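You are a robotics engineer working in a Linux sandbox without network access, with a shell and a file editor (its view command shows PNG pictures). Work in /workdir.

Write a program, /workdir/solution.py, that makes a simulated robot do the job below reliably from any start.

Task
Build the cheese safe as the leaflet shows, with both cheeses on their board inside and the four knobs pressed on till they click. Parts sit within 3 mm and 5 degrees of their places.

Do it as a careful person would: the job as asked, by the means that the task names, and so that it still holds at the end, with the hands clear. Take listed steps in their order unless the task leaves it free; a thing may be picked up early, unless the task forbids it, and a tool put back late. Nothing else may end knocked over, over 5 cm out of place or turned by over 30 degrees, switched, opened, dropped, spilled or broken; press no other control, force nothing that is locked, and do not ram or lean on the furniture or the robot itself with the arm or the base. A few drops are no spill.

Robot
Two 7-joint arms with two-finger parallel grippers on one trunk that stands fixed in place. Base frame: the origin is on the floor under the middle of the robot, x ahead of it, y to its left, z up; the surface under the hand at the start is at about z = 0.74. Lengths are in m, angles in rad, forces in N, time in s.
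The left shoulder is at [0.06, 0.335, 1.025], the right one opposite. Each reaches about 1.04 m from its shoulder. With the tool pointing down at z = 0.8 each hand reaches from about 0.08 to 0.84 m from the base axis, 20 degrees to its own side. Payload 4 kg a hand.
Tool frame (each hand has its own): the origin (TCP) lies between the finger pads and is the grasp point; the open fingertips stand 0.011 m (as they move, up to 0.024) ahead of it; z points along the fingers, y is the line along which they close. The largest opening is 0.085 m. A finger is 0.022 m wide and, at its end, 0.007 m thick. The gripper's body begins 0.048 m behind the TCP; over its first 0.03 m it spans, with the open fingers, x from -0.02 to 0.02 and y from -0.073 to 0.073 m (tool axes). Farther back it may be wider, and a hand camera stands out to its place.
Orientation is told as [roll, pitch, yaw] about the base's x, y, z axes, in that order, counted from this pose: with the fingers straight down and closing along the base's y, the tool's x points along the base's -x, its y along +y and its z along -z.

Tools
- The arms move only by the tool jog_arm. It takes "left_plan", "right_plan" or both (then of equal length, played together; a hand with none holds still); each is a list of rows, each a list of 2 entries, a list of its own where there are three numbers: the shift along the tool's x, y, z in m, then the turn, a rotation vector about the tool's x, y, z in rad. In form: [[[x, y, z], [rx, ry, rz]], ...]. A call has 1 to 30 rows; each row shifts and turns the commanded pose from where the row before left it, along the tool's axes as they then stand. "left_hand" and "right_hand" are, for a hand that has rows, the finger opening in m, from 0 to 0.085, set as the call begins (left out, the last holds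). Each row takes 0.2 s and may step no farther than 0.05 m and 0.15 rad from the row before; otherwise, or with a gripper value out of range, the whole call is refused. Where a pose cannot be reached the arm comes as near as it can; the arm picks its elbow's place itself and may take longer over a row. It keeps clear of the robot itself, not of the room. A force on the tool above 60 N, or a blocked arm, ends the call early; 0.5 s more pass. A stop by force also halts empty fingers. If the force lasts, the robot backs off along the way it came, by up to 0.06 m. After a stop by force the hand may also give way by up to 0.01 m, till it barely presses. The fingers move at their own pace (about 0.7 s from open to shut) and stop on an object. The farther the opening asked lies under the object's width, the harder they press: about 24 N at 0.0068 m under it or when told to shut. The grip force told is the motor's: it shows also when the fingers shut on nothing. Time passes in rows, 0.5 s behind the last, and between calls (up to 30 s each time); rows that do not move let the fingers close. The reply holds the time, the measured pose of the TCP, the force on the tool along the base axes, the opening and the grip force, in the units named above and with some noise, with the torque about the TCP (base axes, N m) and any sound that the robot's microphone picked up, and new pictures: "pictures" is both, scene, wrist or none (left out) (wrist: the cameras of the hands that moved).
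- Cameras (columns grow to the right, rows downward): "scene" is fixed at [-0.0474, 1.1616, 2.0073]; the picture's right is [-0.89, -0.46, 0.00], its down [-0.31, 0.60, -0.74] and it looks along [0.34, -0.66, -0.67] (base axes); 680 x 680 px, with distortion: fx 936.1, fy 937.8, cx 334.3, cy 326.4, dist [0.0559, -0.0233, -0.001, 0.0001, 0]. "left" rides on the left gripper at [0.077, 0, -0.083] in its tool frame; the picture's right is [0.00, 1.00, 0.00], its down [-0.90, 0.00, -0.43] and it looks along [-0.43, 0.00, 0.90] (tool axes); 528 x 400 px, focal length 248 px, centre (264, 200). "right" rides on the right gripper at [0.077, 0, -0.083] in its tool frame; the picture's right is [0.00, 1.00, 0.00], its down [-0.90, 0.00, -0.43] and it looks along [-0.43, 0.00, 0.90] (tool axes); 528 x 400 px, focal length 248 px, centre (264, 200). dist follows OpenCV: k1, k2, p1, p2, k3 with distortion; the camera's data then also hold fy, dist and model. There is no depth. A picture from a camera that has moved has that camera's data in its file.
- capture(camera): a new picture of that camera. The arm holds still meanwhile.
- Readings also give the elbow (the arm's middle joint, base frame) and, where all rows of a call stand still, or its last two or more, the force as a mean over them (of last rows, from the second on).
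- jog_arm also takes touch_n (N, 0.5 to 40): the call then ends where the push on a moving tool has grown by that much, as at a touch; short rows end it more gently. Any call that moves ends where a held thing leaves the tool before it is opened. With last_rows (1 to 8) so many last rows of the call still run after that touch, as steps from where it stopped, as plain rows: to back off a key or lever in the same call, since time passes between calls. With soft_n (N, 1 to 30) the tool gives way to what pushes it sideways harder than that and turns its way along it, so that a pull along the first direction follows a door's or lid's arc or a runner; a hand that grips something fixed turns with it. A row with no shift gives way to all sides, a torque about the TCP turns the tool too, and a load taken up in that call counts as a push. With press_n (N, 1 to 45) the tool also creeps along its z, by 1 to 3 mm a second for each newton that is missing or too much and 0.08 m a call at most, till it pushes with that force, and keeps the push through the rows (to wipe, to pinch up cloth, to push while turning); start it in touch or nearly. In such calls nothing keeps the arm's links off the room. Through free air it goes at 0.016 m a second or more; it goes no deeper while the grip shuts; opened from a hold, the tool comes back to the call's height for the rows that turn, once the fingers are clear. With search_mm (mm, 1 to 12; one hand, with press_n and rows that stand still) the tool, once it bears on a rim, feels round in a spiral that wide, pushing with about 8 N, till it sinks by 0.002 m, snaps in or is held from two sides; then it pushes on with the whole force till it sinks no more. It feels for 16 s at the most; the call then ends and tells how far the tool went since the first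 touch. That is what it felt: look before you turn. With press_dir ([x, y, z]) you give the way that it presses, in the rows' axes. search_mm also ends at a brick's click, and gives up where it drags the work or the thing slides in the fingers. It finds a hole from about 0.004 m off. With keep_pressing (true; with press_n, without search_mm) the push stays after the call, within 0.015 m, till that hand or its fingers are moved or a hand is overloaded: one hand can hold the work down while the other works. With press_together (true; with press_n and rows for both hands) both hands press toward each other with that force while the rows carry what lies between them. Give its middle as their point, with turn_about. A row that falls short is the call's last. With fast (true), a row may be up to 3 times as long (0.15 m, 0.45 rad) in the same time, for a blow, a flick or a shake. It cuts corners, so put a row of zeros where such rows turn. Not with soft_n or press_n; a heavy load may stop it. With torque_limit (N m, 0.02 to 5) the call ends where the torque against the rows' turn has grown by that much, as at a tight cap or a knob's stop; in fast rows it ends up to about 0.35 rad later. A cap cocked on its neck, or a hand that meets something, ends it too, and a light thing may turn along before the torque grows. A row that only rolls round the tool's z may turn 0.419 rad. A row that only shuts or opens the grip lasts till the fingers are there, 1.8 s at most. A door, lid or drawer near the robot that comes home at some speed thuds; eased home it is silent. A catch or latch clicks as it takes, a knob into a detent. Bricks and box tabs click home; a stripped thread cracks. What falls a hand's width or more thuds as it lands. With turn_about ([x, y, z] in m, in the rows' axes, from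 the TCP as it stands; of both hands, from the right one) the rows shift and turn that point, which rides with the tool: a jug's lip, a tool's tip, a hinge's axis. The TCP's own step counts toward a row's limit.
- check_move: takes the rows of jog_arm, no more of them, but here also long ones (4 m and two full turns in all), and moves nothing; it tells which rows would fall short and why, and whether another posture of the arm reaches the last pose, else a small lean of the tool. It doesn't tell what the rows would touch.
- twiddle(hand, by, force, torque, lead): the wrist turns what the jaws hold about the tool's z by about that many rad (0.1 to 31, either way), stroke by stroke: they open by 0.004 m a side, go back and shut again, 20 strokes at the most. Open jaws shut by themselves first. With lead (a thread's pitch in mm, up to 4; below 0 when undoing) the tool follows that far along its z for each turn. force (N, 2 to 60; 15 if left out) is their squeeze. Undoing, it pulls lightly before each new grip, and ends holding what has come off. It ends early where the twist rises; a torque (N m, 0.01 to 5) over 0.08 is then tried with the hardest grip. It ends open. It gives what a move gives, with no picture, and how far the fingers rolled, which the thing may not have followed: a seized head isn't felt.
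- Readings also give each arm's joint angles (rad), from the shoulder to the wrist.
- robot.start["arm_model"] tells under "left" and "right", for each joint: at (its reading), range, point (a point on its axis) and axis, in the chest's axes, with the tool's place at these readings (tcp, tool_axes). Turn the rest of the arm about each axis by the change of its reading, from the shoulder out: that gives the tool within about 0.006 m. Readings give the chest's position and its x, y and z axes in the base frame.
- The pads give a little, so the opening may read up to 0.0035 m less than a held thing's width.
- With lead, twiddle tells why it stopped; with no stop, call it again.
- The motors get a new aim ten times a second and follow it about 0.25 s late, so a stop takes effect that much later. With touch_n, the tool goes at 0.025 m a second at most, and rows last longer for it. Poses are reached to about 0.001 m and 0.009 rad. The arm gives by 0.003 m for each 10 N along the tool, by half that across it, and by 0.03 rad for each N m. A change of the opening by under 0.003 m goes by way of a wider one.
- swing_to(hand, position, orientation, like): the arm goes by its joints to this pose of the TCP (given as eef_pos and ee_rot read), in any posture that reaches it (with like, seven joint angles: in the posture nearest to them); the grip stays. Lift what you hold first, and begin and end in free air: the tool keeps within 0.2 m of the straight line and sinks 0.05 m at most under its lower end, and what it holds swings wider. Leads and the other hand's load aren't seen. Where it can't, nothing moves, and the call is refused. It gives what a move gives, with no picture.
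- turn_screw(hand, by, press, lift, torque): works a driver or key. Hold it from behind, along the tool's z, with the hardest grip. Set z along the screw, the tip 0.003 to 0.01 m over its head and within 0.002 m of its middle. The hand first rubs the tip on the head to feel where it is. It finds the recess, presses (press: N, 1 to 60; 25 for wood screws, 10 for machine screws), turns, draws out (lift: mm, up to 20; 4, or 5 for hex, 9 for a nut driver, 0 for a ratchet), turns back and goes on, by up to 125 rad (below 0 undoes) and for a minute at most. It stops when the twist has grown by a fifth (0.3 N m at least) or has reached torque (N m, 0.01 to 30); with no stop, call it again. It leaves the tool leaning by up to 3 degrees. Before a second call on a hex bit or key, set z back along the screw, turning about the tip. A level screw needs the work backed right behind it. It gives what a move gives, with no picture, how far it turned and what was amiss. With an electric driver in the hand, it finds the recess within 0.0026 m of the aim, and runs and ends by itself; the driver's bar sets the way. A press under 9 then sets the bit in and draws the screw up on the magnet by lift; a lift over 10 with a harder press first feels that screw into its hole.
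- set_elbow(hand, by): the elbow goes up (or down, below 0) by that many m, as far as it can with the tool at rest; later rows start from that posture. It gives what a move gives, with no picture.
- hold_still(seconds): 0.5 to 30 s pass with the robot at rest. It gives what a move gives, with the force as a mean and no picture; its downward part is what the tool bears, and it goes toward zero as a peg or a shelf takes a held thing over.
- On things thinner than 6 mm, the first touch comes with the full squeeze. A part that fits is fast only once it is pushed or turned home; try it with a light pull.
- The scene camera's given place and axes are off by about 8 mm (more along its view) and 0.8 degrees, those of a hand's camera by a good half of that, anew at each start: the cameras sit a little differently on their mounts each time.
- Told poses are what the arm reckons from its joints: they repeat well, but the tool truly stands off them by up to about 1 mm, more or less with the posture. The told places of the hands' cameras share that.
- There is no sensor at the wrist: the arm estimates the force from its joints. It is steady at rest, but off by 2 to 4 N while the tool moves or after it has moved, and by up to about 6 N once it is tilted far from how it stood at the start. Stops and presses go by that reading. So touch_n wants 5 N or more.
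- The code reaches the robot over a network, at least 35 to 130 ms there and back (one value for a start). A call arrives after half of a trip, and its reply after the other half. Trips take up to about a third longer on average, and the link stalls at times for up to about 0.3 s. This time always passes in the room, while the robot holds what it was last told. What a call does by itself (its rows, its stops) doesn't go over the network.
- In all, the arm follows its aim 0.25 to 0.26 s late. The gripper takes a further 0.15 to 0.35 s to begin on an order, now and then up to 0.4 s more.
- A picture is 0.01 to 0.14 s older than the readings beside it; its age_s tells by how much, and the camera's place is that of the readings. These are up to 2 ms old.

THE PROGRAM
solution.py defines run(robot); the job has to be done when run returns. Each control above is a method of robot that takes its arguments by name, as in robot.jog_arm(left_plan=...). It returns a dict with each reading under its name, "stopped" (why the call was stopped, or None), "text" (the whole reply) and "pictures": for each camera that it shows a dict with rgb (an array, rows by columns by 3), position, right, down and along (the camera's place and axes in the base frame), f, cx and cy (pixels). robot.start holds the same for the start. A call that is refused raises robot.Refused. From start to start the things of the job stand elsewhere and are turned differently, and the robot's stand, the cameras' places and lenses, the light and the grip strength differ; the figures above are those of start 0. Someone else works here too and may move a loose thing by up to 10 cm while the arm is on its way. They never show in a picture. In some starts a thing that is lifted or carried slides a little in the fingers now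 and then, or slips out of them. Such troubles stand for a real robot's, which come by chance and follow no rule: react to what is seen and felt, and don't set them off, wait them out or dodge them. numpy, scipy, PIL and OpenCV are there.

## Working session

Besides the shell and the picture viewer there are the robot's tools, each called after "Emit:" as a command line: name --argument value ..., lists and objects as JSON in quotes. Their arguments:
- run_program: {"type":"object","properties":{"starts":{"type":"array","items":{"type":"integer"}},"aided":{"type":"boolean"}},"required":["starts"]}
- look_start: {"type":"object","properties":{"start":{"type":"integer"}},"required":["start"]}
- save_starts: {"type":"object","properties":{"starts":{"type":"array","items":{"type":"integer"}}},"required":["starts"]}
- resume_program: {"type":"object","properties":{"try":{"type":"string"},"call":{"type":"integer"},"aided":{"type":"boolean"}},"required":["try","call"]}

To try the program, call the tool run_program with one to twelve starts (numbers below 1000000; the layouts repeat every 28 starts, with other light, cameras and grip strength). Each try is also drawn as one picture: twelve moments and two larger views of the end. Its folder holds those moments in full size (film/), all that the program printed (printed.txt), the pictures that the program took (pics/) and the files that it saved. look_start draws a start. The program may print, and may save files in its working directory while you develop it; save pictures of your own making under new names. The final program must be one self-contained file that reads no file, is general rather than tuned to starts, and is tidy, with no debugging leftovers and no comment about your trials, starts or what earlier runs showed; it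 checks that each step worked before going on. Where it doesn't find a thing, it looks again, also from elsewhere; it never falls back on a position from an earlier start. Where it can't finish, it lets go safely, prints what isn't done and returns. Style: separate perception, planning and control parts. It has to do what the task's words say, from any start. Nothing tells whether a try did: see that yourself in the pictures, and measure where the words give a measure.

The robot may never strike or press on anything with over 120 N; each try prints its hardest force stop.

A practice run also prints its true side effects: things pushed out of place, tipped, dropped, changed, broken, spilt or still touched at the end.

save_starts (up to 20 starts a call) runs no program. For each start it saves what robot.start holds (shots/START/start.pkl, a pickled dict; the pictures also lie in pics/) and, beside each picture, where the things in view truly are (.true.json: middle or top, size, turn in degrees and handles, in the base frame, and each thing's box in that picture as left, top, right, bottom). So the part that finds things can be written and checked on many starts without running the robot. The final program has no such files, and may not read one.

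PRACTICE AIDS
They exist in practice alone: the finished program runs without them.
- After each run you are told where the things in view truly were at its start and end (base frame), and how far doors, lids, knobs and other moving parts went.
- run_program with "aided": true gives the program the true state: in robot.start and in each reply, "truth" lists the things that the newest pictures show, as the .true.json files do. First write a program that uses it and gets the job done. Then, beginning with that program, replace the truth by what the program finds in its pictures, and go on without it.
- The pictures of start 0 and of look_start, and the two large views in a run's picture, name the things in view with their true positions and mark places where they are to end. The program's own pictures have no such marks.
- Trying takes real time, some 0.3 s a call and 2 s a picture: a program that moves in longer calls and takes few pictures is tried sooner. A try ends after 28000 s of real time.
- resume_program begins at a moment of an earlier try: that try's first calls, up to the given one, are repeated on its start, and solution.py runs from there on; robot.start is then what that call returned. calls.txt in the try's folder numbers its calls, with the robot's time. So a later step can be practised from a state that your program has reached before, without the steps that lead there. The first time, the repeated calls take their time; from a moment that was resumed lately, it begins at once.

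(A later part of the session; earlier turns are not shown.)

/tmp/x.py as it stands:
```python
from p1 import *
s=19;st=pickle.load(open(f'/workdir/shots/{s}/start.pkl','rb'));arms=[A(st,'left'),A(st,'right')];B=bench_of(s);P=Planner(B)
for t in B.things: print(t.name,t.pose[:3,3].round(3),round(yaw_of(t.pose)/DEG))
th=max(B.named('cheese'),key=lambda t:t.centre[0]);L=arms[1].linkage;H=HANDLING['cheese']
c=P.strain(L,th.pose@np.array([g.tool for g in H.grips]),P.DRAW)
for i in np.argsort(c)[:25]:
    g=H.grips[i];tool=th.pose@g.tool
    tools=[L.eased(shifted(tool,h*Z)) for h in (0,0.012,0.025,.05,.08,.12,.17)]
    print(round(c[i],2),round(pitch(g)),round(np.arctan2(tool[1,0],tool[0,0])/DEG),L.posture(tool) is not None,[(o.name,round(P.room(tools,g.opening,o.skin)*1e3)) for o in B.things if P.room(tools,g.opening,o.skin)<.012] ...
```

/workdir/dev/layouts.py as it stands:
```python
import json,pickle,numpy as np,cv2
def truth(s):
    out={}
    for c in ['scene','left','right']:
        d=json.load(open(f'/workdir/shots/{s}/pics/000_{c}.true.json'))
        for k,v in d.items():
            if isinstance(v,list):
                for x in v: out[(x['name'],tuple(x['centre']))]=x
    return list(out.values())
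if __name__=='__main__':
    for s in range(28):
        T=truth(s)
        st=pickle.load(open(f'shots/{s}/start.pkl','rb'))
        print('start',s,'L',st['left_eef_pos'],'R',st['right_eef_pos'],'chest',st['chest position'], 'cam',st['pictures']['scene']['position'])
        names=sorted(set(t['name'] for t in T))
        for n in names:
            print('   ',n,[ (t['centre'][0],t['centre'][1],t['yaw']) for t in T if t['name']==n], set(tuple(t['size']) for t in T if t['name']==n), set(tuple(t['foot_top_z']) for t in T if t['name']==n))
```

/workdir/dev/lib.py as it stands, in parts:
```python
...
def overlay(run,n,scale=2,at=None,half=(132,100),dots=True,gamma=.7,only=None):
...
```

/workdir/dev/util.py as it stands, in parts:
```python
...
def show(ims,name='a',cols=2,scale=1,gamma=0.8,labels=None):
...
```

```bash
cd /workdir/dev/src; cat 50_control* 60_job*; cat ../trace.py
```

```text
# ======================================================================================
# Control
# ======================================================================================

class Arm:
    """One arm: its readings, its camera, and the motions that it makes."""

    DOWN = np.diag([-1.0, 1, -1])

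    def __init__(self, robot, side):
        start = robot.start
        self.robot, self.side, self.outward = robot, side, 1 if side == "left" else -1
        self.linkage = Linkage(start["arm_model"][side], pose(start["chest position"], np.array(start["chest axes"]).T))
        self.camera = Camera()
        self.read(start)
        self.aim = self.tool

    def read(self, reply):
        own = {name.split("_", 1)[1]: value for name, value in reply.items() if name.startswith(self.side + "_")}
        self.tool = pose(own["eef_pos"], Rotation.from_euler("xyz", own["ee_rot"]).as_matrix() @ self.DOWN)
        self.angles, self.force = np.array(own["joint angles"]), np.array(own["force"])
        self.opening, self.squeeze = own["width"], own["finger_force"]
        self.stopped, self.text = reply.get("stopped"), reply.get("text", "")
        picture = (reply.get("pictures") or {}).get(self.side)
        self.view = picture and View(picture, self.camera, self.tool, self.opening)

    def call(self, name, **arguments):
        try:
            self.read(getattr(self.robot, name)(**arguments))
        except self.robot.Refused as refusal:
            raise Mishap(f"the {self.side} arm refused a move: {refusal}") from refusal

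    def swing(self, target):
        """Goes by the joints to a pose in free air, elbow up."""
        self.call("swing_to", hand=self.side, position=target[:3, 3].tolist(), like=self.linkage.posture(target).tolist(),
                  orientation=Rotation.from_matrix(target[:3, :3] @ self.DOWN).as_euler("xyz").tolist())
        self.aim = self.tool if self.stopped else target

    def follow(self, *path, opening=None, pace=0.045, rest=1, look=False, **options):
        """Moves the tool along a path and rests for some rows; tells whether it came to the end."""
        poses = stepped([self.aim, *path], pace, 0.14)
        poses += [(poses or [self.aim])[-1]] * rest
        if opening is not None:
            options[self.side + "_hand"] = float(np.clip(opening, 0, 0.085))
        while poses:
            part, poses = poses[:30], poses[30:]
            steps = [inverse(a) @ b for a, b in zip([self.aim, *part], part)]
            options[self.side + "_plan"] = [[step[:3, 3].tolist(), turn_vector(step[:3, :3]).tolist()] for step in steps]
            self.call("jog_arm", **options, **({"pictures": "wrist"} if look and not poses else {}))
            self.aim = part[-1]
            if self.stopped or np.any(np.greater(gap(self.tool, self.aim), (6 * MM, 0.04))):
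                self.aim = self.tool
                return False
        return True

    def look(self):
        self.follow(look=True)
        return self.view

    def corrected(self, target):
        """The aim that brings the tool to the target, if the arm stands off its aim as it does now."""
        return target @ inverse(self.tool) @ self.aim

    def grip_gently(self, width):
        """Closes the fingers on a soft thing in small steps, till they just hold it."""
        for under in np.arange(2, 5, 0.5) * MM:
            self.follow(opening=width - under, rest=4)
            if self.squeeze > 3:
                return

    def press(self, force, **options):
        """Pushes straight down with that force."""
        self.follow(press_n=force, press_dir=(-Z @ self.aim[:3, :3]).tolist(), rest=10, **options)
        self.aim = self.tool


# ======================================================================================
# The job
# ======================================================================================

class Builder:
    """Takes the leaflet's steps one by one, looking before and after each."""

    SURVEY = (((0.62, 0.06, 1.12), 0, 25), ((0.66, 0.02, 1.04), -90, 10),
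              ((0.62, -0.04, 1.02), 90, 10), ((0.56, -0.12, 1.02), -140, 0))

    def __init__(self, robot):
        self.arms = [Arm(robot, "left"), Arm(robot, "right")]
        self.bench = Bench()
        self.planner = Planner(self.bench)
        self.steps = leaflet_steps()
        self.load = None

    @property
    def base(self):
        return self.bench.named("base")[0]

    # ---- getting about ----

    def park(self, arm):
        place = hand_pose((0.36, arm.outward * 0.56, 1.08), arm.outward * 0.6)
        if gap(arm.tool, place)[0] > 0.02:
            self.rise(arm)
            arm.swing(place)

    def rise(self, arm):
        """Takes an empty hand up into free air."""
        height = self.bench.height + 0.25 - arm.aim[2, 3]
        if height > 0:
            arm.follow(*map(arm.linkage.eased, stepped([arm.aim, shifted(arm.aim, height * Z)], 0.04, 1)), rest=0)

    def travel(self, arm, end, opening=None):
        """Goes over all things to a pose and looks from there."""
        for other in self.arms:
            if other is not arm:
                self.park(other)
        path = self.planner.route(arm.linkage, arm.angles, arm.aim, end, round(opening or arm.opening, 3), self.load)
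        drifted = np.abs(arm.angles[2]) > 0.35
        if not self.load and (path is None or drifted):
            self.rise(arm)
            arm.swing(arm.linkage.eased(shifted(end, max(self.bench.height + 0.25 - end[2, 3], 0) * Z)))
            path = [arm.linkage.eased(tool) for tool in stepped([shifted(end, (arm.aim[2, 3] - end[2, 3]) * Z), end], 0.04, 1)]
        if path is None:
            raise Mishap("there is no way to carry it there")
        if not arm.follow(*path, opening=opening, look=True):
            raise Mishap(f"the arm was stopped on its way: {arm.stopped}")
        self.carry(arm)

    def carry(self, arm):
        """Brings the model of the held thing along with the hand."""
        if self.load:
            thing, hold = self.load
            thing.pose = arm.tool @ hold

    # ---- looking ----

    def survey(self):
        views = []
        self.park(self.arms[1])
        for arm, middle in zip(self.arms, (0.15, -0.3)):
            for (x, y, z), heading, pitch in self.SURVEY:
                arm.swing(hand_pose((x, middle + arm.outward * y, z), arm.outward * heading * DEG, pitch * DEG))
                views.append(arm.look())
            if arm is self.arms[0]:
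                self.park(arm)
        missing = self.bench.discover(views)
        if missing:
            raise Mishap("not found: " + ", ".join(missing))

    def see(self, thing, view):
        """Updates a thing, and what it stands in, from a close view; tells whether it is about where it was."""
        if thing.holder is None:
            return self.bench.track(thing, [view])
        return self.see(thing.holder, view) and self.bench.track(thing, [view], SEATED)

    def search(self, arm, thing):
        """Looks for a thing that isn't where it was."""
        while thing.holder:
            thing = thing.holder
        self.rise(arm)
        if not self.bench.relocate(thing, [arm.look()], 0.12):
            raise Mishap(f"the {thing.name} isn't to be found")

    # ---- handling ----

    def reach(self, plan):
        """Brings the open fingers round a thing."""
        arm, thing, grip = plan.arm, plan.thing, plan.grip

        def grasp(rise=0.0):
            return arm.linkage.eased(shifted(thing.pose @ grip.tool, rise * Z))

        above = thing.skin[:, 2].max() - (thing.pose @ grip.pads)[2, 3] + 35 * MM
        self.travel(arm, grasp(above), grip.opening)
        for rise, leeway in ((above, 12 * MM), (0, 4 * MM)):
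            planned = grasp()
            if not self.see(thing, arm.view):
                self.search(arm, thing)
                raise Mishap(f"the {thing.name} has been moved")
            if gap(planned, grasp())[0] > leeway:
                raise Mishap(f"the {thing.name} has been moved")
            if rise:
                arm.follow(grasp(above - 20 * MM), rest=0)
                if not arm.follow(grasp(), touch_n=10, look=True):
                    raise Mishap(f"the hand met something at the {thing.name}")
        if gap(arm.tool, grasp())[0] > 1.5 * MM:
            arm.follow(arm.corrected(grasp()))

    def take(self, plan):
        """Grips a thing and draws it out of its place."""
        arm, thing, grip = plan.arm, plan.thing, plan.grip
        self.reach(plan)
        if thing.name == "cheese":
            arm.grip_gently(grip.width)
        else:
            arm.follow(opening=0, rest=6)
        if abs(arm.opening - grip.width) > 5 * MM:
            arm.follow(opening=grip.opening, rest=4)
            raise Mishap(f"the fingers missed the {thing.name}")
        drawn = arm.linkage.eased(thing.pose @ grip.tool) @ inverse(grip.tool)
        arm.follow(arm.linkage.eased(shifted(arm.aim, Planner.DRAW * drawn[:3, 2])), pace=0.008, rest=2)
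        if arm.stopped or arm.opening < grip.width - 3 * MM:
            arm.follow(shifted(arm.aim, 0.03 * Z), rest=0)
            arm.follow(opening=grip.opening, rest=3, look=True)
            raise Mishap(f"the {thing.name} slipped out")
        thing.holder, self.load = None, (thing, inverse(grip.tool))

    def line_up(self, plan, seat, rise):
        """Measures the held thing and its seat in one view; gives the tool's pose for the thing that far above its goal."""
        arm, thing = plan.arm, plan.thing
        self.carry(arm)
        if not self.bench.track_held(thing, arm.view, arm.tool @ inverse(plan.grip.tool) @ plan.grip.pads, IN_HAND[thing.name]):
            raise Mishap(f"the {thing.name} isn't as it was in the hand")
        self.load = thing, inverse(arm.tool) @ thing.pose
        if thing.name != "roof":
            if not self.bench.track(self.base, [arm.view]):
                raise Mishap("the base has been moved")
            for guide in seat.guides:
                self.bench.track(guide.part, [arm.view], SEATED)
        return shifted(seat.goal(self.base) @ plan.likeness @ inverse(self.load[1]), rise * Z)

    def insert(self, plan, seat):
        """Carries the held thing to its seat and lowers it in."""
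        arm, thing, depth = plan.arm, plan.thing, HANDLING[seat.name].depth * MM
        self.travel(arm, shifted(seat.goal(self.base) @ plan.likeness @ inverse(self.load[1]), seat.hover() * Z))
        rise = depth + 3 * MM

        def left():
            self.carry(arm)
            _NOTES.append(f"INSERT {thing.name} off {((thing.pose[:3, 3] - seat.goal(self.base)[:3, 3]) / MM).round(1)}")
            return thing.pose[2, 3] - seat.goal(self.base)[2, 3]

        for _ in range(3):
            target = self.line_up(plan, seat, rise)
            arm.follow(shifted(target, (arm.aim[2, 3] - target[2, 3]) * Z), target, pace=0.01, look=True)
            target = self.line_up(plan, seat, rise)
            for _ in range(2):
                foot = (arm.tool @ self.load[1])[:2, 3] - (target @ self.load[1])[:2, 3]
                if np.linalg.norm(foot) < 0.6 * MM and gap(arm.tool, target)[1] < 0.012:
                    break
                arm.follow(between(arm.aim, arm.corrected(target), 0.7))
            if thing.name == "cheese":
                arm.follow(shifted(arm.aim, (1.2 * MM - left()) * Z))
                return
            arm.follow(shifted(arm.aim, -(rise + 4 * MM) * Z), touch_n=7, rest=2, look=True)
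            if left() > 3 * MM and thing.name != "knob":
                arm.press(12, search_mm=4)
                if left() > 3 * MM:
                    arm.follow(shifted(arm.aim, -(left() + 4 * MM) * Z), touch_n=7, rest=2, look=True)
            if thing.name == "knob":
                arm.press(25, search_mm=3, look=True)
            if left() < 3 * MM:
                return
            arm.follow(shifted(arm.aim, (seat.hover() - left()) * Z), pace=0.01)
            arm.aim = arm.tool
            arm.look()
        raise Mishap(f"the {thing.name} doesn't go in")

    def let_go(self, plan, holder):
        arm, thing = plan.arm, plan.thing
        arm.follow(opening=plan.grip.opening, rest=5)
        self.load, thing.holder = None, holder
        rise = thing.skin[:, 2].max() - (thing.pose @ plan.grip.pads)[2, 3] + 45 * MM
        arm.follow(*map(arm.linkage.eased, stepped([arm.aim, shifted(arm.aim, rise * Z)], 0.02, 1)), look=True)
        arm.aim = arm.tool

    def slide(self, carrier, shift):
        """Slides the base or a rack over the table by a part that sits in it."""
        plans = [self.planner.transfer(self.arms, [part], shifted(part.pose, shift), 0, carrier)
                 for part in self.bench.family(carrier)[1:]]
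        plan = min(filter(None, plans), key=lambda plan: plan.cost)
        self.reach(plan)
        plan.arm.follow(opening=0, rest=6)
        plan.arm.follow(shifted(plan.arm.aim, shift), pace=0.005)
        self.bench.move(carrier, pose(shift))
        self.let_go(plan, carrier)
        self.see(plan.thing, plan.arm.view)

    def fill(self, seat):
        """Puts a part into a seat."""
        loose = [thing for thing in self.bench.named(seat.name) if thing.holder is not self.base]
        task = self.arms, loose, seat.goal(self.base), seat.hover(), self.base
        plan = self.planner.transfer(*task)
        if plan is None:
            self.slide(*self.planner.way_clearing(*task, self.bench.named("post rack", "panel rack")))
            plan = self.planner.transfer(*task)
        _NOTES.append(f"PLAN {seat.name} {plan.arm.side} pitch {np.arcsin(plan.grip.pads[2, 0]) / DEG:.0f} cost {plan.cost:.2f}")
        if seat.name == "roof":
            self.travel(plan.arm, shifted(seat.goal(self.base) @ plan.likeness @ plan.grip.tool, 24 * MM * Z), plan.grip.opening)
            self.bench.track(self.base, [plan.arm.view])
            for guide in seat.guides:
                self.bench.track(guide.part, [plan.arm.view], SEATED)
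        self.take(plan)
        self.insert(plan, seat)
        plan.thing.pose = seat.goal(self.base)
        self.let_go(plan, self.base)
        seat.part = plan.thing
        self.see(plan.thing, plan.arm.view)

    def build(self):
        self.survey()
        for step in self.steps:
            for seat in sorted(step, key=lambda seat: -seat.goal(self.base)[0, 3]):
                for attempt in range(4):
                    try:
                        self.fill(seat)
                        break
                    except Mishap as mishap:
                        print(seat.name, mishap)
                        _NOTES.append(f"MISHAP {mishap}")
                        if self.load and "left the tool" in str(mishap):
                            thing, self.load = self.load[0], None
                            arm = min(self.arms, key=lambda arm: np.linalg.norm(arm.tool[:3, 3] - thing.centre))
                            arm.follow(opening=0.085, look=True)
                            self.search(arm, thing)
                        if self.load or attempt == 3:
                            return
            if step is self.steps[0]:
                shift = self.planner.base_shift(self.arms, self.base, [Seat(seat.name, seat.offset) for seat in sum(self.steps[2:], [])])
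                if shift.any():
                    self.slide(self.base, shift)
        for arm in self.arms:
            self.park(arm)


IN_HAND = {name: np.array([1.5 * MM, 0.7 * MM, 2 * MM, 0.006, 0.015, 0.01]) for name in HANDLING}


def run(robot):
    Builder(robot).build()


# ---- dev only: logging and replay ----
import pickle as _pickle, os as _os, time as _time, traceback as _traceback
_NOTES = []; _FITS = []; _STATE = {'n': 0}
class _Trace:
    def __init__(s, robot, replay=None, upto=0):
        s._r = robot; s.Refused = robot.Refused; s.log = []; s.pre = []
        s.start = robot.start
        if replay:
            import sys; sys.path.insert(0, '/workdir/dev')
            from util import load_log
            old = load_log(replay); s.start = old[0][2]; s.pre = [e for e in old[1:] if e[3] <= upto]
        s.n = 0; s.log.append(('start', {}, s._slim(s.start), 0))
    def _slim(s, o):
        if not isinstance(o, dict): return o
        o = dict(o)
        if o.get('pictures'):
            o['pictures'] = {k: {**{a: b for a, b in p.items() if a != 'rgb'}, 'png': cv2.imencode('.png', p['rgb'])[1]} for k, p in o['pictures'].items()}
        return o
    def __getattr__(s, name):
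        def call(**kw):
            s.n += 1; _STATE['n'] = s.n
            if s.pre:
                e = s.pre.pop(0); assert e[0] == name, (e[0], name, s.n); o = e[2]
                if isinstance(o, str): s.log.append((name, kw, o, s.n)); raise s.Refused(o)
            else:
                try: o = getattr(s._r, name)(**kw)
                except s.Refused as error:
                    s.log.append((name, kw, str(error), s.n)); _NOTES.append(f'{s.n} REFUSED {error}'); raise
            s.log.append((name, kw, s._slim(o), s.n))
            side = kw.get('hand') or ('left' if 'left_plan' in kw else 'right')
            extra = {k: v for k, v in kw.items() if not k.endswith('_plan') and k not in ('hand', 'position', 'orientation', 'like', 'press_dir')}
            known = ('time', 'left_', 'right_', 'chest ', 'picture', 'left joints', 'right joints', 'stopped')
            text = [l for l in o['text'].split('\n') if l and not l.startswith(known)]
            _NOTES.append(f"{s.n} {name[:3]} {side[0]} t{o['time']:.0f} r{len(kw.get(side + '_plan', ()))} p{o[side + '_eef_pos']} F{o[side + '_force']} w{o[side + '_width']} g{o[side + '_finger_force']} q3 {o[side + '_joint angles'][2]:.2f} "
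                          + ' '.join(f'{k[-5:]}={v:.4g}' if not isinstance(v, str) else v for k, v in extra.items()) + f" {(o['stopped'] or '').replace('the force on the tool changed by as much as was asked', 'TOUCH').split('; the commanded')[0]} {text or ''}")
            return o
        return call
_fit = fit
def fit(things, views, others, frame, slack):
    f = _fit(things, views, others, frame, slack)
    if _STATE['n'] >= 19 and len(views) < 4:
        pack = lambda ts: [(t.name, t.pose.copy()) for t in ts]
        _FITS.append(dict(n=_STATE['n'], things=pack(things), others=pack(others), frame=frame.copy(), slack=slack, change=f.change, support=f.support, mount=views[0].camera.mount))
        local = inverse(frame) @ f.change @ frame
        _NOTES.append(f"     fit {things[0].name}+{len(things) - 1} {f.support:.2f}/{f.samples} d{(local[:3, 3] * 1e3).round(1)} r{(turn_vector(local[:3, :3]) * 1e3).round()}")
    return f
_run = run
def run(robot):
    t = _Trace(robot, *_RESUME); t0 = _time.time(); c0 = _time.process_time()
    try: _run(t)
    except Exception: print(_traceback.format_exc())
    finally:
        _pickle.dump(t.log, open('log.pkl', 'wb')); _pickle.dump(_FITS, open('fits.pkl', 'wb'))
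        open('notes.txt', 'w').write('\n'.join(_NOTES) + '\n')
        print('calls', t.n, 'real %.0f cpu %.0f' % (_time.time() - t0, _time.process_time() - c0))
```

```bash
cd /workdir; cat dev/x.py; cat dev/lib.py; cat dev/util.py; sed -n '/PLAN knob/,$p' runs/014_start39/notes.txt | cut -c1-250 | head -60
```

```text
from lib import *
r='014_start39'
show([overlay(r,n,4,(264,215),(55,55),dots=d,only=[0],gamma=.6) for d in (1,0) for n in (183,186,187,200)],cols=4,gamma=1)
import glob,time
from util import *
from layouts import truth
exec(compile(''.join(open(f).read() for f in sorted(glob.glob('/workdir/dev/src/*.py'))),'/tmp/src.py','exec'))
open('/tmp/src.py','w').write(''.join(open(f).read() for f in sorted(glob.glob('/workdir/dev/src/*.py'))))
RUNS=['010_start35','010_start47','010_start52']+[f'011_start{n}' for n in (29,33,39,43,45,48,51,54)]
def tool_of(o,side): return pose(o[side+'_eef_pos'],Rotation.from_euler('xyz',o[side+'_ee_rot']).as_matrix()@np.diag([-1.,1,-1]))
def views_of(S,cams=None):
    cams=cams or {'left':Camera(),'right':Camera()}
    return [View(s['pic'],cams[s['side']],tool_of(s['out'],s['side']),s['out'][s['side']+'_width']) for s in S],cams
def draw(view,things,others=(),scale=2,crop=None,gamma=0.7):
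    im=cv2.resize((255*(view.rgb/255)**gamma).astype(np.uint8),None,fx=scale,fy=scale,interpolation=cv2.INTER_CUBIC)
    e=Edges(view,things,others,3)
    if len(e.points):
        _,tr=e.nearest(np.zeros(len(e.points)),0.8);uv=view.project(e.points)
        for u,t in zip(uv,tr): cv2.circle(im,tuple(np.round(((u+.5)*scale-.5)*16).astype(int).tolist()),12,(0,255,255) if t>.4 else (255,0,255),-1,cv2.LINE_AA,4)
        if crop:
            c=np.clip(((uv.min(0)+uv.max(0))/2).astype(int),crop,view.size-crop);im=im[(c[1]-crop)*scale:(c[1]+crop)*scale,(c[0]-crop)*scale:(c[0]+crop)*scale]
    return im
SHAPES={'base':BASE,'post':POST,'short panel':PANELS[100],'long panel':PANELS[148],'board':BOARD,'cheese':CHEESE,'roof':ROOF,'knob':KNOB,'post rack':POST_RACK,'panel rack':PANEL_RACK,'leaflet':LEAFLET}
_C={}
def run_data(run):
    if run not in _C: _C[run]=({s['n']:s for s in pics(run)},pickle.load(open(rundir(run)+'/fits.pkl','rb')))
    return _C[run]
def unpack(L): return [Thing(n,SHAPES[n],p.copy()) for n,p in L]
def view_at(run,n):
    P,F=run_data(run);s=P[n];cam=Camera();cam.balance=np.ones(3,np.float32)
    c=[f for f in F if f['n'] in P and P[f['n']]['side']==s['side']]
    if c: cam.mount=min(c,key=lambda f:abs(f['n']-n))['mount']
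    return View(s['pic'],cam,tool_of(s['out'],s['side']),s['out'][s['side']+'_width'])
def fits_at(run,n): return [f for f in run_data(run)[1] if f['n']==n]
def overlay(run,n,scale=2,at=None,half=(132,100),dots=True,gamma=.7,only=None):
    v=view_at(run,n);im=cv2.resize((255*(v.rgb/255)**gamma).astype(np.uint8),None,fx=scale,fy=scale,interpolation=cv2.INTER_CUBIC)
    for i,f in enumerate(fits_at(run,n) if dots else []):
        if only is not None and i not in only: continue
        e=Edges(v,[t.moved(f['change']) for t in unpack(f['things'])],unpack(f['others']),3)
        if not len(e.points): continue
        _,tr=e.nearest(np.zeros(len(e.points)),0.8)
        for u,t in zip(v.project(e.points),tr): cv2.circle(im,tuple(np.round(((u+.5)*scale-.5)*16).astype(int).tolist()),14,(0,255,255) if t>.4 else (255,0,255),-1,cv2.LINE_AA,4)
    if at is not None:
        c=np.clip(np.array(at,int),half,v.size-half);im=im[(c[1]-half[1])*scale:(c[1]+half[1])*scale,(c[0]-half[0])*scale:(c[0]+half[0])*scale]
    return im
import pickle,numpy as np,cv2
def shots(run):
    L=pickle.load(open(f'/workdir/runs/{run}/log.pkl','rb'));out=[]
    for e in L:
        for k,p in (e['out'].get('pictures') or {}).items():
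            out.append(dict(tag=e['tag'],side=k,pic=p,out=e['out']))
    return out
def show(ims,name='a',cols=2,scale=1,gamma=0.8,labels=None):
    o=[]
    for i,im in enumerate(ims):
        im=(255*(im/255.)**gamma).astype(np.uint8)
        im=cv2.resize(np.ascontiguousarray(im[...,::-1]),None,fx=scale,fy=scale,interpolation=cv2.INTER_CUBIC)
        cv2.putText(im,str(labels[i] if labels is not None else i),(4,18),0,0.6,(0,0,255),2);o.append(im)
    H=max(x.shape[0] for x in o);W=max(x.shape[1] for x in o)
    o=[cv2.copyMakeBorder(x,0,H-x.shape[0],0,W-x.shape[1],0) for x in o]
    while len(o)%cols:o.append(o[0]*0)
    cv2.imwrite(f'/workdir/dev/{name}.png',np.vstack([np.hstack(o[i:i+cols]) for i in range(0,len(o),cols)]))
import glob
def rundir(run):
    return glob.glob(f'/workdir/runs/{int(run):03d}_*')[0] if str(run).isdigit() else f'/workdir/runs/{run}'
def load_log(run):
    L=pickle.load(open(rundir(run)+'/log.pkl','rb'))
    for e in L:
        if isinstance(e[2],dict):
            for p in (e[2].get('pictures') or {}).values():
                if 'png' in p: p['rgb']=cv2.imdecode(p.pop('png'),1)
    return L
def pics(run):
    return [dict(n=e[3],side=k,pic=p,out=e[2]) for e in load_log(run)[1:] if isinstance(e[2],dict) for k,p in (e[2].get('pictures') or {}).items()]
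PLAN knob left pitch 0 cost 0.02
179 jog l t482 r1 p[0.4761, -0.0471, 0.9906] F[0.4, -0.9, -0.4] w0.0568 g0.1 q3 -0.39   
180 swi l t486 r0 p[0.3575, 0.2737, 0.9914] F[3.2, -1.8, 1.8] w0.0568 g0.0 q3 -0.04   
181 jog l t487 r6 p[0.3574, 0.2733, 0.8149] F[0.4, -0.6, 0.7] w0.0448 g0.0 q3 -0.03 _hand=0.045 wrist  
     fit knob+0 0.94/50 d[ 1.4 -0.1  0.1] r[-0.  0.  0.]
182 jog l t488 r1 p[0.3587, 0.2733, 0.7949] F[0.8, -1.4, 0.5] w0.0448 g0.1 q3 -0.03   
183 jog l t490 r2 p[0.3587, 0.273, 0.7735] F[1.0, 0.2, 3.1] w0.0448 g0.1 q3 -0.02 uch_n=10 wrist  
     fit knob+0 0.81/56 d[-0.  -0.2  0.6] r[-0.  0. -0.]
184 jog l t492 r6 p[0.3587, 0.273, 0.7736] F[0.5, 0.3, 3.2] w0.0216 g25.8 q3 -0.02 _hand=0  
185 jog l t494 r6 p[0.3585, 0.2729, 0.7979] F[2.2, 0.7, -0.2] w0.0221 g25.5 q3 -0.03   
186 jog l t498 r17 p[0.5571, 0.0095, 0.9282] F[1.9, -0.4, 0.5] w0.0216 g25.6 q3 -0.11 wrist  
     fit knob+0 0.53/36 d[-0.6  1.5 -0.1] r[-2. -1. -0.]
     fit base+12 0.69/381 d[-0.7  0.2  0.5] r[-1.  4.  2.]
     fit post+0 0.68/48 d[-0.1 -0.1 -0. ] r[ 1. -0. -3.]
187 jog l t500 r4 p[0.5583, 0.012, 0.9154] F[1.4, -1.2, 1.8] w0.0216 g25.7 q3 -0.11 wrist  
     fit knob+0 0.42/42 d[-0.1  0.2  0.1] r[-1. -1. -0.]
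     fit base+12 0.66/361 d[0.1 0.1 0.4] r[ 1.  3. -1.]
     fit post+0 0.63/43 d[ 0.1 -0.  -0. ] r[ 0.  1. 13.]
188 jog l t501 r3 p[0.5592, 0.0117, 0.9033] F[0.9, -0.1, 2.1] w0.0216 g26.4 q3 -0.10 uch_n=7 wrist stopped in row 2 (left hand): TOUCH 
INSERT knob off [0.5 0.1 2.4]
189 jog l t518 r10 p[0.5584, 0.013, 0.9026] F[2.3, -2.5, 8.3] w0.0221 g25.8 q3 -0.11 ess_n=25 ch_mm=3 wrist  ['the left tool went since the first touch: [-0.0011, 0.0014, -0.0006]']
INSERT knob off [-0.1  1.1  1.7]
190 jog l t521 r5 p[0.5583, 0.0129, 0.9031] F[1.5, -1.0, -0.4] w0.0448 g0.1 q3 -0.11 _hand=0.045  
191 jog l t522 r4 p[0.5578, 0.0151, 0.9494] F[0.8, -0.1, 0.2] w0.0448 g0.0 q3 -0.11 wrist  
     fit base+13 0.70/418 d[0.4 0.8 1.1] r[ 5. -0. -7.]
     fit knob+0 0.91/47 d[-0.2 -0.1  0.4] r[-1.  1. -0.]
PLAN knob left pitch 0 cost 0.02
192 jog l t528 r20 p[0.5482, 0.4075, 0.8152] F[1.5, -1.1, 0.5] w0.0448 g0.0 q3 0.10 _hand=0.045 wrist  
     fit knob+0 0.94/50 d[ 0.4 -0.9  0. ] r[-0.  0.  0.]
193 jog l t529 r1 p[0.5494, 0.4071, 0.7949] F[1.0, -1.1, 0.9] w0.0448 g0.0 q3 0.10   
194 jog l t530 r2 p[0.5486, 0.4068, 0.7729] F[1.4, -0.4, 1.5] w0.0448 g0.1 q3 0.09 uch_n=10 wrist  
     fit knob+0 0.80/58 d[ 0.7 -0.1  0.4] r[-1.  0.  0.]
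195 jog l t532 r2 p[0.5515, 0.4064, 0.7734] F[0.2, -1.2, 0.3] w0.0448 g0.1 q3 0.09   
196 jog l t534 r6 p[0.5518, 0.4059, 0.7735] F[1.2, -0.1, 0.7] w0.0227 g25.8 q3 0.09 _hand=0  
197 jog l t536 r6 p[0.5516, 0.406, 0.7983] F[1.9, -0.4, -0.3] w0.0227 g25.6 q3 0.09   
198 jog l t541 r23 p[0.5563, -0.1023, 0.9273] F[2.0, 0.3, 0.7] w0.0227 g26.1 q3 -0.15 wrist  
     fit knob+0 0.83/47 d[-0.8 -1.   0.1] r[ 1. -9.  0.]
     fit base+13 0.67/427 d[ 0.  -0.2  0.8] r[-0.  1.  1.]
     fit post+0 0.66/56 d[-0.3 -0.3 -0. ] r[ 2. -1. 27.]
199 jog l t543 r4 p[0.5562, -0.1021, 0.916] F[1.1, -1.0, 1.2] w0.0227 g25.5 q3 -0.16 wrist  
     fit knob+0 0.82/47 d[ 0.3  0.1 -0.1] r[-0. -9. -0.]
     fit base+13 0.68/412 d[-0.4 -0.3  0.6] r[-0.  2.  1.]
     fit post+0 0.65/48 d[-0.1 -0.   0. ] r[ 0. -1.  6.]
200 jog l t544 r2 p[0.5561, -0.1032, 0.9162] F[-0.1, -0.3, 0.4] w0.0227 g25.8 q3 -0.16   
201 jog l t545 r3 p[0.5568, -0.104, 0.9029] F[1.2, -1.1, 1.0] w0.0227 g25.8 q3 -0.16 uch_n=7 wrist stopped in row 2 (left hand): TOUCH ['heard: snap']
INSERT knob off [ 0.8 -0.7  1.7]
202 jog l t563 r10 p[0.5552, -0.1046, 0.9009] F[2.8, -1.0, 6.1] w0.0224 g25.8 q3 -0.15 ess_n=25 ch_mm=3 wrist  ['the left tool went since the first touch: [-0.0018, -0.0004, -0.0019]']
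INSERT knob off [-0.5 -1.5 -0.3]
203 jog l t565 r5 p[0.5553, -0.1044, 0.901] F[1.4, -1.4, 0.0] w0.0451 g0.1 q3 -0.16 _hand=0.045  
204 jog l t566 r4 p[0.5533, -0.1045, 0.947] F[0.8, -0.5, 0.7] w0.0451 g0.1 q3 -0.15 wrist  
     fit base+14 0.69/457 d[ 0.2 -0.3  0.7] r[2. 2. 3.]
     fit knob+0 0.91/49 d[-0.6  0.6  0.5] r[ 0.  0. -0.]
PLAN knob left pitch 5 cost 0.04
205 jog l t572 r17 p[0.749, 0.1579, 0.8145] F[0.8, -0.8, 0.5] w0.0451 g0.0 q3 -0.06 _hand=0.045 wrist  
     fit knob+0 0.88/47 d[ 0.7 -0.3 -0.2] r[-0.  1.  0.]
206 jog l t573 r1 p[0.75, 0.1568, 0.7941] F[0.4, 0.1, 0.2] w0.0451 g0.1 q3 -0.06   
207 jog l t575 r2 p[0.749, 0.1565, 0.7711] F[0.9, -1.2, 2.4] w0.0451 g0.0 q3 -0.06 uch_n=10 wrist  
     fit knob+0 0.79/56 d[0.3 0.2 0.7] r[0. 0. 0.]
208 jog l t576 r2 p[0.7524, 0.1569, 0.7732] F[0.4, -0.8, 0.5] w0.0451 g0.0 q3 -0.05   
209 jog l t578 r6 p[0.7523, 0.1569, 0.7731] F[0.0, -0.7, 0.7] w0.0227 g25.8 q3 -0.05 _hand=0  
```

```bash
cd /workdir; sed -n '/PLAN knob/,$p' runs/014_start0/notes.txt | cut -c1-250 | head -100; ls runs/014_start0; cat dev/ins.sh
```

```text
PLAN knob left pitch 15 cost 0.23
175 jog l t452 r22 p[0.5913, 0.3082, 0.8131] F[1.6, 0.2, -1.0] w0.0447 g0.1 q3 0.10 _hand=0.045 wrist  
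     fit knob+0 0.94/39 d[-0.6 -0.6  0.1] r[-0.  0. -0.]
176 jog l t453 r1 p[0.591, 0.3074, 0.7937] F[2.0, -0.2, -1.4] w0.0444 g0.1 q3 0.09   
177 jog l t455 r2 p[0.5905, 0.3077, 0.7712] F[0.9, 0.9, -0.4] w0.0447 g0.0 q3 0.08 uch_n=10 wrist  
     fit knob+0 0.80/41 d[-0.1  0.4  0.4] r[ 0. -0.  0.]
178 jog l t457 r6 p[0.5909, 0.3073, 0.7714] F[0.3, 0.9, -0.1] w0.0229 g24.1 q3 0.08 _hand=0  
179 jog l t459 r6 p[0.5912, 0.307, 0.796] F[0.9, 0.3, -0.1] w0.0229 g23.5 q3 0.09   
180 jog l t464 r24 p[0.5543, -0.2269, 0.9263] F[1.5, 0.5, -1.3] w0.0229 g23.4 q3 -0.02 wrist  
     fit knob+0 0.88/31 d[ 0.8 -0.2 -1.1] r[-1. -1. -1.]
     fit base+12 0.77/175 d[-0.1  0.5 -0.2] r[-0. -1.  2.]
     fit post+0 0.77/23 d[-1.3 -0.1 -0. ] r[  0.  -2. -19.]
181 jog l t466 r4 p[0.5533, -0.228, 0.9119] F[1.6, 0.5, -1.0] w0.0229 g23.3 q3 -0.02 wrist  
     fit knob+0 0.82/33 d[ 0.4 -0.3 -0.4] r[-1. -2. -1.]
     fit base+12 0.75/167 d[ 0.3 -0.2 -0. ] r[-0. -3.  1.]
     fit post+0 0.81/23 d[0.5 0.1 0.1] r[ 0.  0. -8.]
182 jog l t467 r3 p[0.5542, -0.2282, 0.9007] F[0.6, 1.7, 0.0] w0.0229 g24.0 q3 -0.02 uch_n=7 wrist stopped in row 2 (left hand): TOUCH ['heard: snap']
INSERT knob off [ 1.3 -0.7  2.9]
183 jog l t484 r10 p[0.5539, -0.2291, 0.8984] F[1.9, 2.3, 5.4] w0.0229 g24.1 q3 -0.03 ess_n=25 ch_mm=3 wrist  ['the left tool went since the first touch: [-0.0002, -0.0008, -0.0023]']
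INSERT knob off [ 1.1 -1.8  0.7]
184 jog l t487 r5 p[0.5544, -0.2296, 0.8985] F[1.3, 0.5, -0.5] w0.0447 g0.1 q3 -0.03 _hand=0.045  
185 jog l t488 r4 p[0.5524, -0.2297, 0.9431] F[1.0, -0.2, -0.5] w0.0447 g0.0 q3 -0.02 wrist  
     fit base+13 0.65/177 d[-0.3  0.5 -1.3] r[ 9. -1. -3.]
     fit knob+0 0.70/26 d[ 0.6 -0.1 -0.1] r[ 0.  1. -0.]
PLAN knob left pitch 0 cost 0.02
186 jog l t495 r25 p[0.7547, 0.2934, 0.8138] F[1.4, 0.3, 0.1] w0.0447 g0.1 q3 0.08 _hand=0.045 wrist  
     fit knob+0 0.93/52 d[-0.7 -0.5  0.4] r[-0.  0.  0.]
187 jog l t496 r1 p[0.7537, 0.2921, 0.7954] F[2.3, 0.6, -0.3] w0.0447 g0.1 q3 0.08   
188 jog l t497 r2 p[0.7543, 0.2927, 0.7727] F[1.6, 0.6, 0.3] w0.0447 g0.1 q3 0.08 uch_n=10 wrist  
     fit knob+0 0.82/57 d[0.4 0.1 0.8] r[-0.  1.  0.]
189 jog l t500 r6 p[0.7541, 0.2927, 0.7724] F[1.6, -0.1, 0.5] w0.0229 g24.1 q3 0.08 _hand=0  
190 jog l t502 r6 p[0.7538, 0.2926, 0.7979] F[0.8, 0.0, -1.0] w0.0229 g23.5 q3 0.08   
191 jog l t506 r20 p[0.5512, -0.0696, 0.9255] F[0.3, 1.7, -1.2] w0.0229 g23.8 q3 -0.07 wrist  
     fit knob+0 0.78/50 d[ 0.9 -1.  -0.1] r[-0. -4. -0.]
     fit base+13 0.62/298 d[ 0.1 -0.3 -0.4] r[ 9. -5.  2.]
     fit post+0 0.74/43 d[0.3 0.1 0. ] r[ 3. -3.  4.]
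192 jog l t508 r4 p[0.5502, -0.0689, 0.9145] F[2.0, 0.5, 0.6] w0.0229 g24.2 q3 -0.08 wrist  
     fit knob+0 0.84/46 d[ 0.3  0.2 -0.6] r[-1. -4.  0.]
     fit base+13 0.64/282 d[-0.3  0.1  0.1] r[10. -4.  0.]
     fit post+0 0.75/40 d[ 0.1  0.1 -0. ] r[0. 0. 5.]
193 jog l t510 r3 p[0.5511, -0.0696, 0.9018] F[1.5, 0.9, 0.2] w0.0229 g23.7 q3 -0.07 uch_n=7 wrist stopped in row 3 (left hand): TOUCH ['heard: snap']
INSERT knob off [ 1.3 -0.6  2.4]
194 jog l t527 r10 p[0.5499, -0.0711, 0.8992] F[3.8, 3.0, 5.8] w0.0229 g24.1 q3 -0.07 ess_n=25 ch_mm=3 wrist  ['the left tool went since the first touch: [-0.0015, -0.0012, -0.0023]', 'heard: pop']
INSERT knob off [ 0.2 -2.  -0.2]
195 jog l t529 r5 p[0.5501, -0.0707, 0.8993] F[2.6, 0.4, -0.9] w0.0452 g0.1 q3 -0.07 _hand=0.045  
196 jog l t531 r4 p[0.5472, -0.0721, 0.9461] F[2.0, 0.0, 0.0] w0.0452 g0.0 q3 -0.08 wrist  
     fit base+14 0.62/335 d[ 0.  -0.4 -0.4] r[ 1. -2. -4.]
     fit knob+0 0.89/48 d[0.3 0.2 0.5] r[-0.  0. -0.]
PLAN knob left pitch 0 cost 0.04
197 jog l t536 r23 p[0.655, 0.3997, 0.8145] F[2.5, 1.3, -0.3] w0.0452 g0.0 q3 0.08 _hand=0.045 wrist  
     fit knob+0 0.89/54 d[-0.5 -0.5  0.4] r[-0.  0.  0.]
198 jog l t537 r1 p[0.6547, 0.3991, 0.7958] F[0.8, -0.1, -0.9] w0.0452 g0.0 q3 0.08   
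199 jog l t539 r2 p[0.6545, 0.3991, 0.7732] F[1.5, 0.8, -1.1] w0.0452 g0.1 q3 0.07 uch_n=10 wrist  
     fit knob+0 0.84/59 d[ 0.1 -0.1  0.6] r[-0.  0.  0.]
200 jog l t540 r2 p[0.6534, 0.3984, 0.7729] F[2.1, 0.5, -0.9] w0.0452 g0.1 q3 0.08   
201 jog l t542 r6 p[0.6534, 0.3984, 0.773] F[2.1, 0.1, -0.8] w0.0223 g23.2 q3 0.08 _hand=0  
202 jog l t544 r6 p[0.6531, 0.3985, 0.7973] F[1.5, 0.1, -1.1] w0.0215 g23.4 q3 0.08   
203 jog l t550 r30 p[0.4439, -0.2328, 0.9266] F[2.3, -0.1, -1.0] w0.022 g23.5 q3 -0.15   
204 jog l t551 r1 p[0.4437, -0.2328, 0.9262] F[2.3, 0.1, -0.5] w0.0215 g23.9 q3 -0.15 wrist  
     fit knob+0 0.84/39 d[-0.5 -0.5 -0.4] r[ 1. -7.  0.]
     fit base+14 0.56/411 d[ 0.6 -0.7  1. ] r[ 2.  2. -2.]
     fit post+0 0.71/39 d[ 0.2 -0.1 -0. ] r[ 1.  0. -3.]
205 jog l t553 r4 p[0.4445, -0.2325, 0.9156] F[2.5, 1.0, -0.2] w0.0215 g24.0 q3 -0.15 wrist  
     fit knob+0 0.80/38 d[ 0.5 -0.2  0.1] r[ 0. -6.  0.]
     fit base+14 0.54/391 d[ 0.1 -0.   1. ] r[2. 1. 1.]
     fit post+0 0.77/35 d[ 0.   0.1 -0. ] r[-0. -0. -4.]
206 jog l t554 r2 p[0.4439, -0.2331, 0.9155] F[2.6, 1.0, -0.9] w0.022 g23.5 q3 -0.16   
207 jog l t556 r3 p[0.4438, -0.2335, 0.9021] F[1.9, 0.2, 0.3] w0.0215 g23.7 q3 -0.16 uch_n=7 wrist stopped in row 3 (left hand): TOUCH ['heard: snap']
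INSERT knob off [-0.1 -0.7  1. ]
208 jog l t573 r10 p[0.4422, -0.2343, 0.9007] F[4.3, 0.6, 6.9] w0.0223 g23.7 q3 -0.15 ess_n=25 ch_mm=3 wrist  ['the left tool went since the first touch: [-0.0019, -0.0004, -0.0012]']
INSERT knob off [-1.4 -1.6 -0.4]
209 jog l t576 r5 p[0.4424, -0.234, 0.9008] F[2.1, 0.9, -1.1] w0.0452 g0.0 q3 -0.15 _hand=0.045  
210 jog l t577 r4 p[0.439, -0.2346, 0.9463] F[1.4, 0.1, -0.4] w0.0447 g0.1 q3 -0.15 wrist  
     fit base+15 0.61/445 d[0.2 0.2 0.5] r[-0. -5.  1.]
     fit knob+0 0.86/51 d[ 0.2 -0.3  0.4] r[ 0.  1. -0.]
PLAN knob left pitch 15 cost 0.23
211 jog l t583 r26 p[0.8527, 0.1981, 0.8113] F[1.3, 0.7, -0.9] w0.0452 g0.0 q3 -0.04 _hand=0.045 wrist  
     fit knob+0 0.98/38 d[-1.1 -0.2  0.1] r[-0.  0.  0.]
212 jog l t584 r1 p[0.8524, 0.1973, 0.7934] F[1.6, -0.5, 0.5] w0.0452 g0.1 q3 -0.04   
213 jog l t585 r2 p[0.8519, 0.1984, 0.7691] F[2.2, 0.9, -0.9] w0.0447 g0.0 q3 -0.04 uch_n=10 wrist  
     fit knob+0 0.90/48 d[ 0.5 -0.2  0.6] r[-0.  0.  0.]
214 jog l t586 r2 p[0.8494, 0.2005, 0.7728] F[2.8, 0.4, -1.7] w0.0452 g0.0 q3 -0.04   
215 jog l t589 r6 p[0.8493, 0.2004, 0.7726] F[2.6, 0.9, -1.3] w0.0223 g23.9 q3 -0.04 _hand=0  
216 jog l t590 r6 p[0.8492, 0.2002, 0.7975] F[2.7, -0.2, -2.0] w0.022 g24.1 q3 -0.04   
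217 jog l t596 r23 p[0.4396, -0.0699, 0.9268] F[1.3, 1.6, -0.5] w0.0223 g23.6 q3 -0.37 wrist  
     fit knob+0 0.85/33 d[-0.3 -0.9 -0.3] r[ 0. -7.  0.]
     fit base+15 0.73/141 d[-0.9  0.6  0.8] r[-1. -3.  0.]
     fit post+0 0.00/0 d[-0.  0.  0.] r[-0.  0.  0.]
218 jog l t597 r4 p[0.4376, -0.0718, 0.9149] F[0.9, 2.8, -1.0] w0.0229 g23.3 q3 -0.37 wrist  
     fit knob+0 0.77/33 d[ 0.2 -0.3 -0.3] r[-0. -2. -0.]
     fit base+15 0.71/144 d[0.5 0.  1.1] r[-1. -5. -3.]
     fit post+0 0.00/0 d[ 0. -0.  0.] r[0. 0. 0.]
219 jog l t598 r2 p[0.4368, -0.0698, 0.9153] F[2.6, 1.8, -1.2] w0.0223 g23.9 q3 -0.37   
220 jog l t600 r3 p[0.4372, -0.0704, 0.9014] F[1.7, 1.3, 0.6] w0.0229 g23.7 q3 -0.36 uch_n=7 wrist stopped in row 3 (left hand): TOUCH ['heard: snap']
INSERT knob off [ 1.1 -0.6  0.9]
221 jog l t617 r10 p[0.4366, -0.0692, 0.8999] F[1.5, -0.9, 7.0] w0.0229 g24.4 q3 -0.37 ess_n=25 ch_mm=3 wrist  ['the left tool went since the first touch: [-0.0009, 0.0021, -0.0016]', 'heard: pop, pop']
INSERT knob off [ 0.5  0.4 -0.6]
222 jog l t619 r5 p[0.4367, -0.0692, 0.9] F[1.8, 0.3, -0.9] w0.0452 g0.1 q3 -0.37 _hand=0.045  
223 jog l t621 r4 p[0.4358, -0.0673, 0.9468] F[1.5, 1.5, -0.2] w0.0447 g0.1 q3 -0.39 wrist  
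     fit base+16 0.75/180 d[ 0.6 -0.7  0.9] r[ 0. -4.  6.]
calls.txt
film
film.png
fits.pkl
log.pkl
notes.txt
pics
printed.txt
solution.py
#!/bin/bash
# compact summary of insertions in runs
for d in "$@"; do echo "== $d"; python3 - "$d" <<'P'
import sys,re
out=[]
for l in open(f'/workdir/runs/{sys.argv[1]}/notes.txt'):
    l=l.rstrip()
    if l.startswith('PLAN'): w=l.split();out.append('\n'+w[1][:2]+' '+w[-5][0]+w[-3]+':')
    elif l.startswith('INSERT'):
        t=' '+re.sub(r'\s+',' ',l[l.index('['):])
        if out[-1]!=t: out.append(t)
    elif l.startswith('MISHAP'): out.append(' !'+l[7:70])
    else:
        m=re.search(r'F\[.*, (.*?)\] w',l)
        if 'ch_mm' in l: out.append(' S')
        if 'heard' in l: out.append(' <'+re.search(r"heard: ([^']*)",l).group(1)+'>'+l.split()[0])
print(''.join(out).replace('\n',' | '))
P
done
```

```bash
cd /workdir/dev; cat > x.py <<'E'
from lib import *
r='014_start39'
show([overlay(r,n,4,(264,215),(55,55),dots=d,only=[0],gamma=.6) for d in (1,0) for n in (183,186,187,199)],cols=4,gamma=1)
E
OMP_NUM_THREADS=1 python x.py
```

```text
(no output)
```

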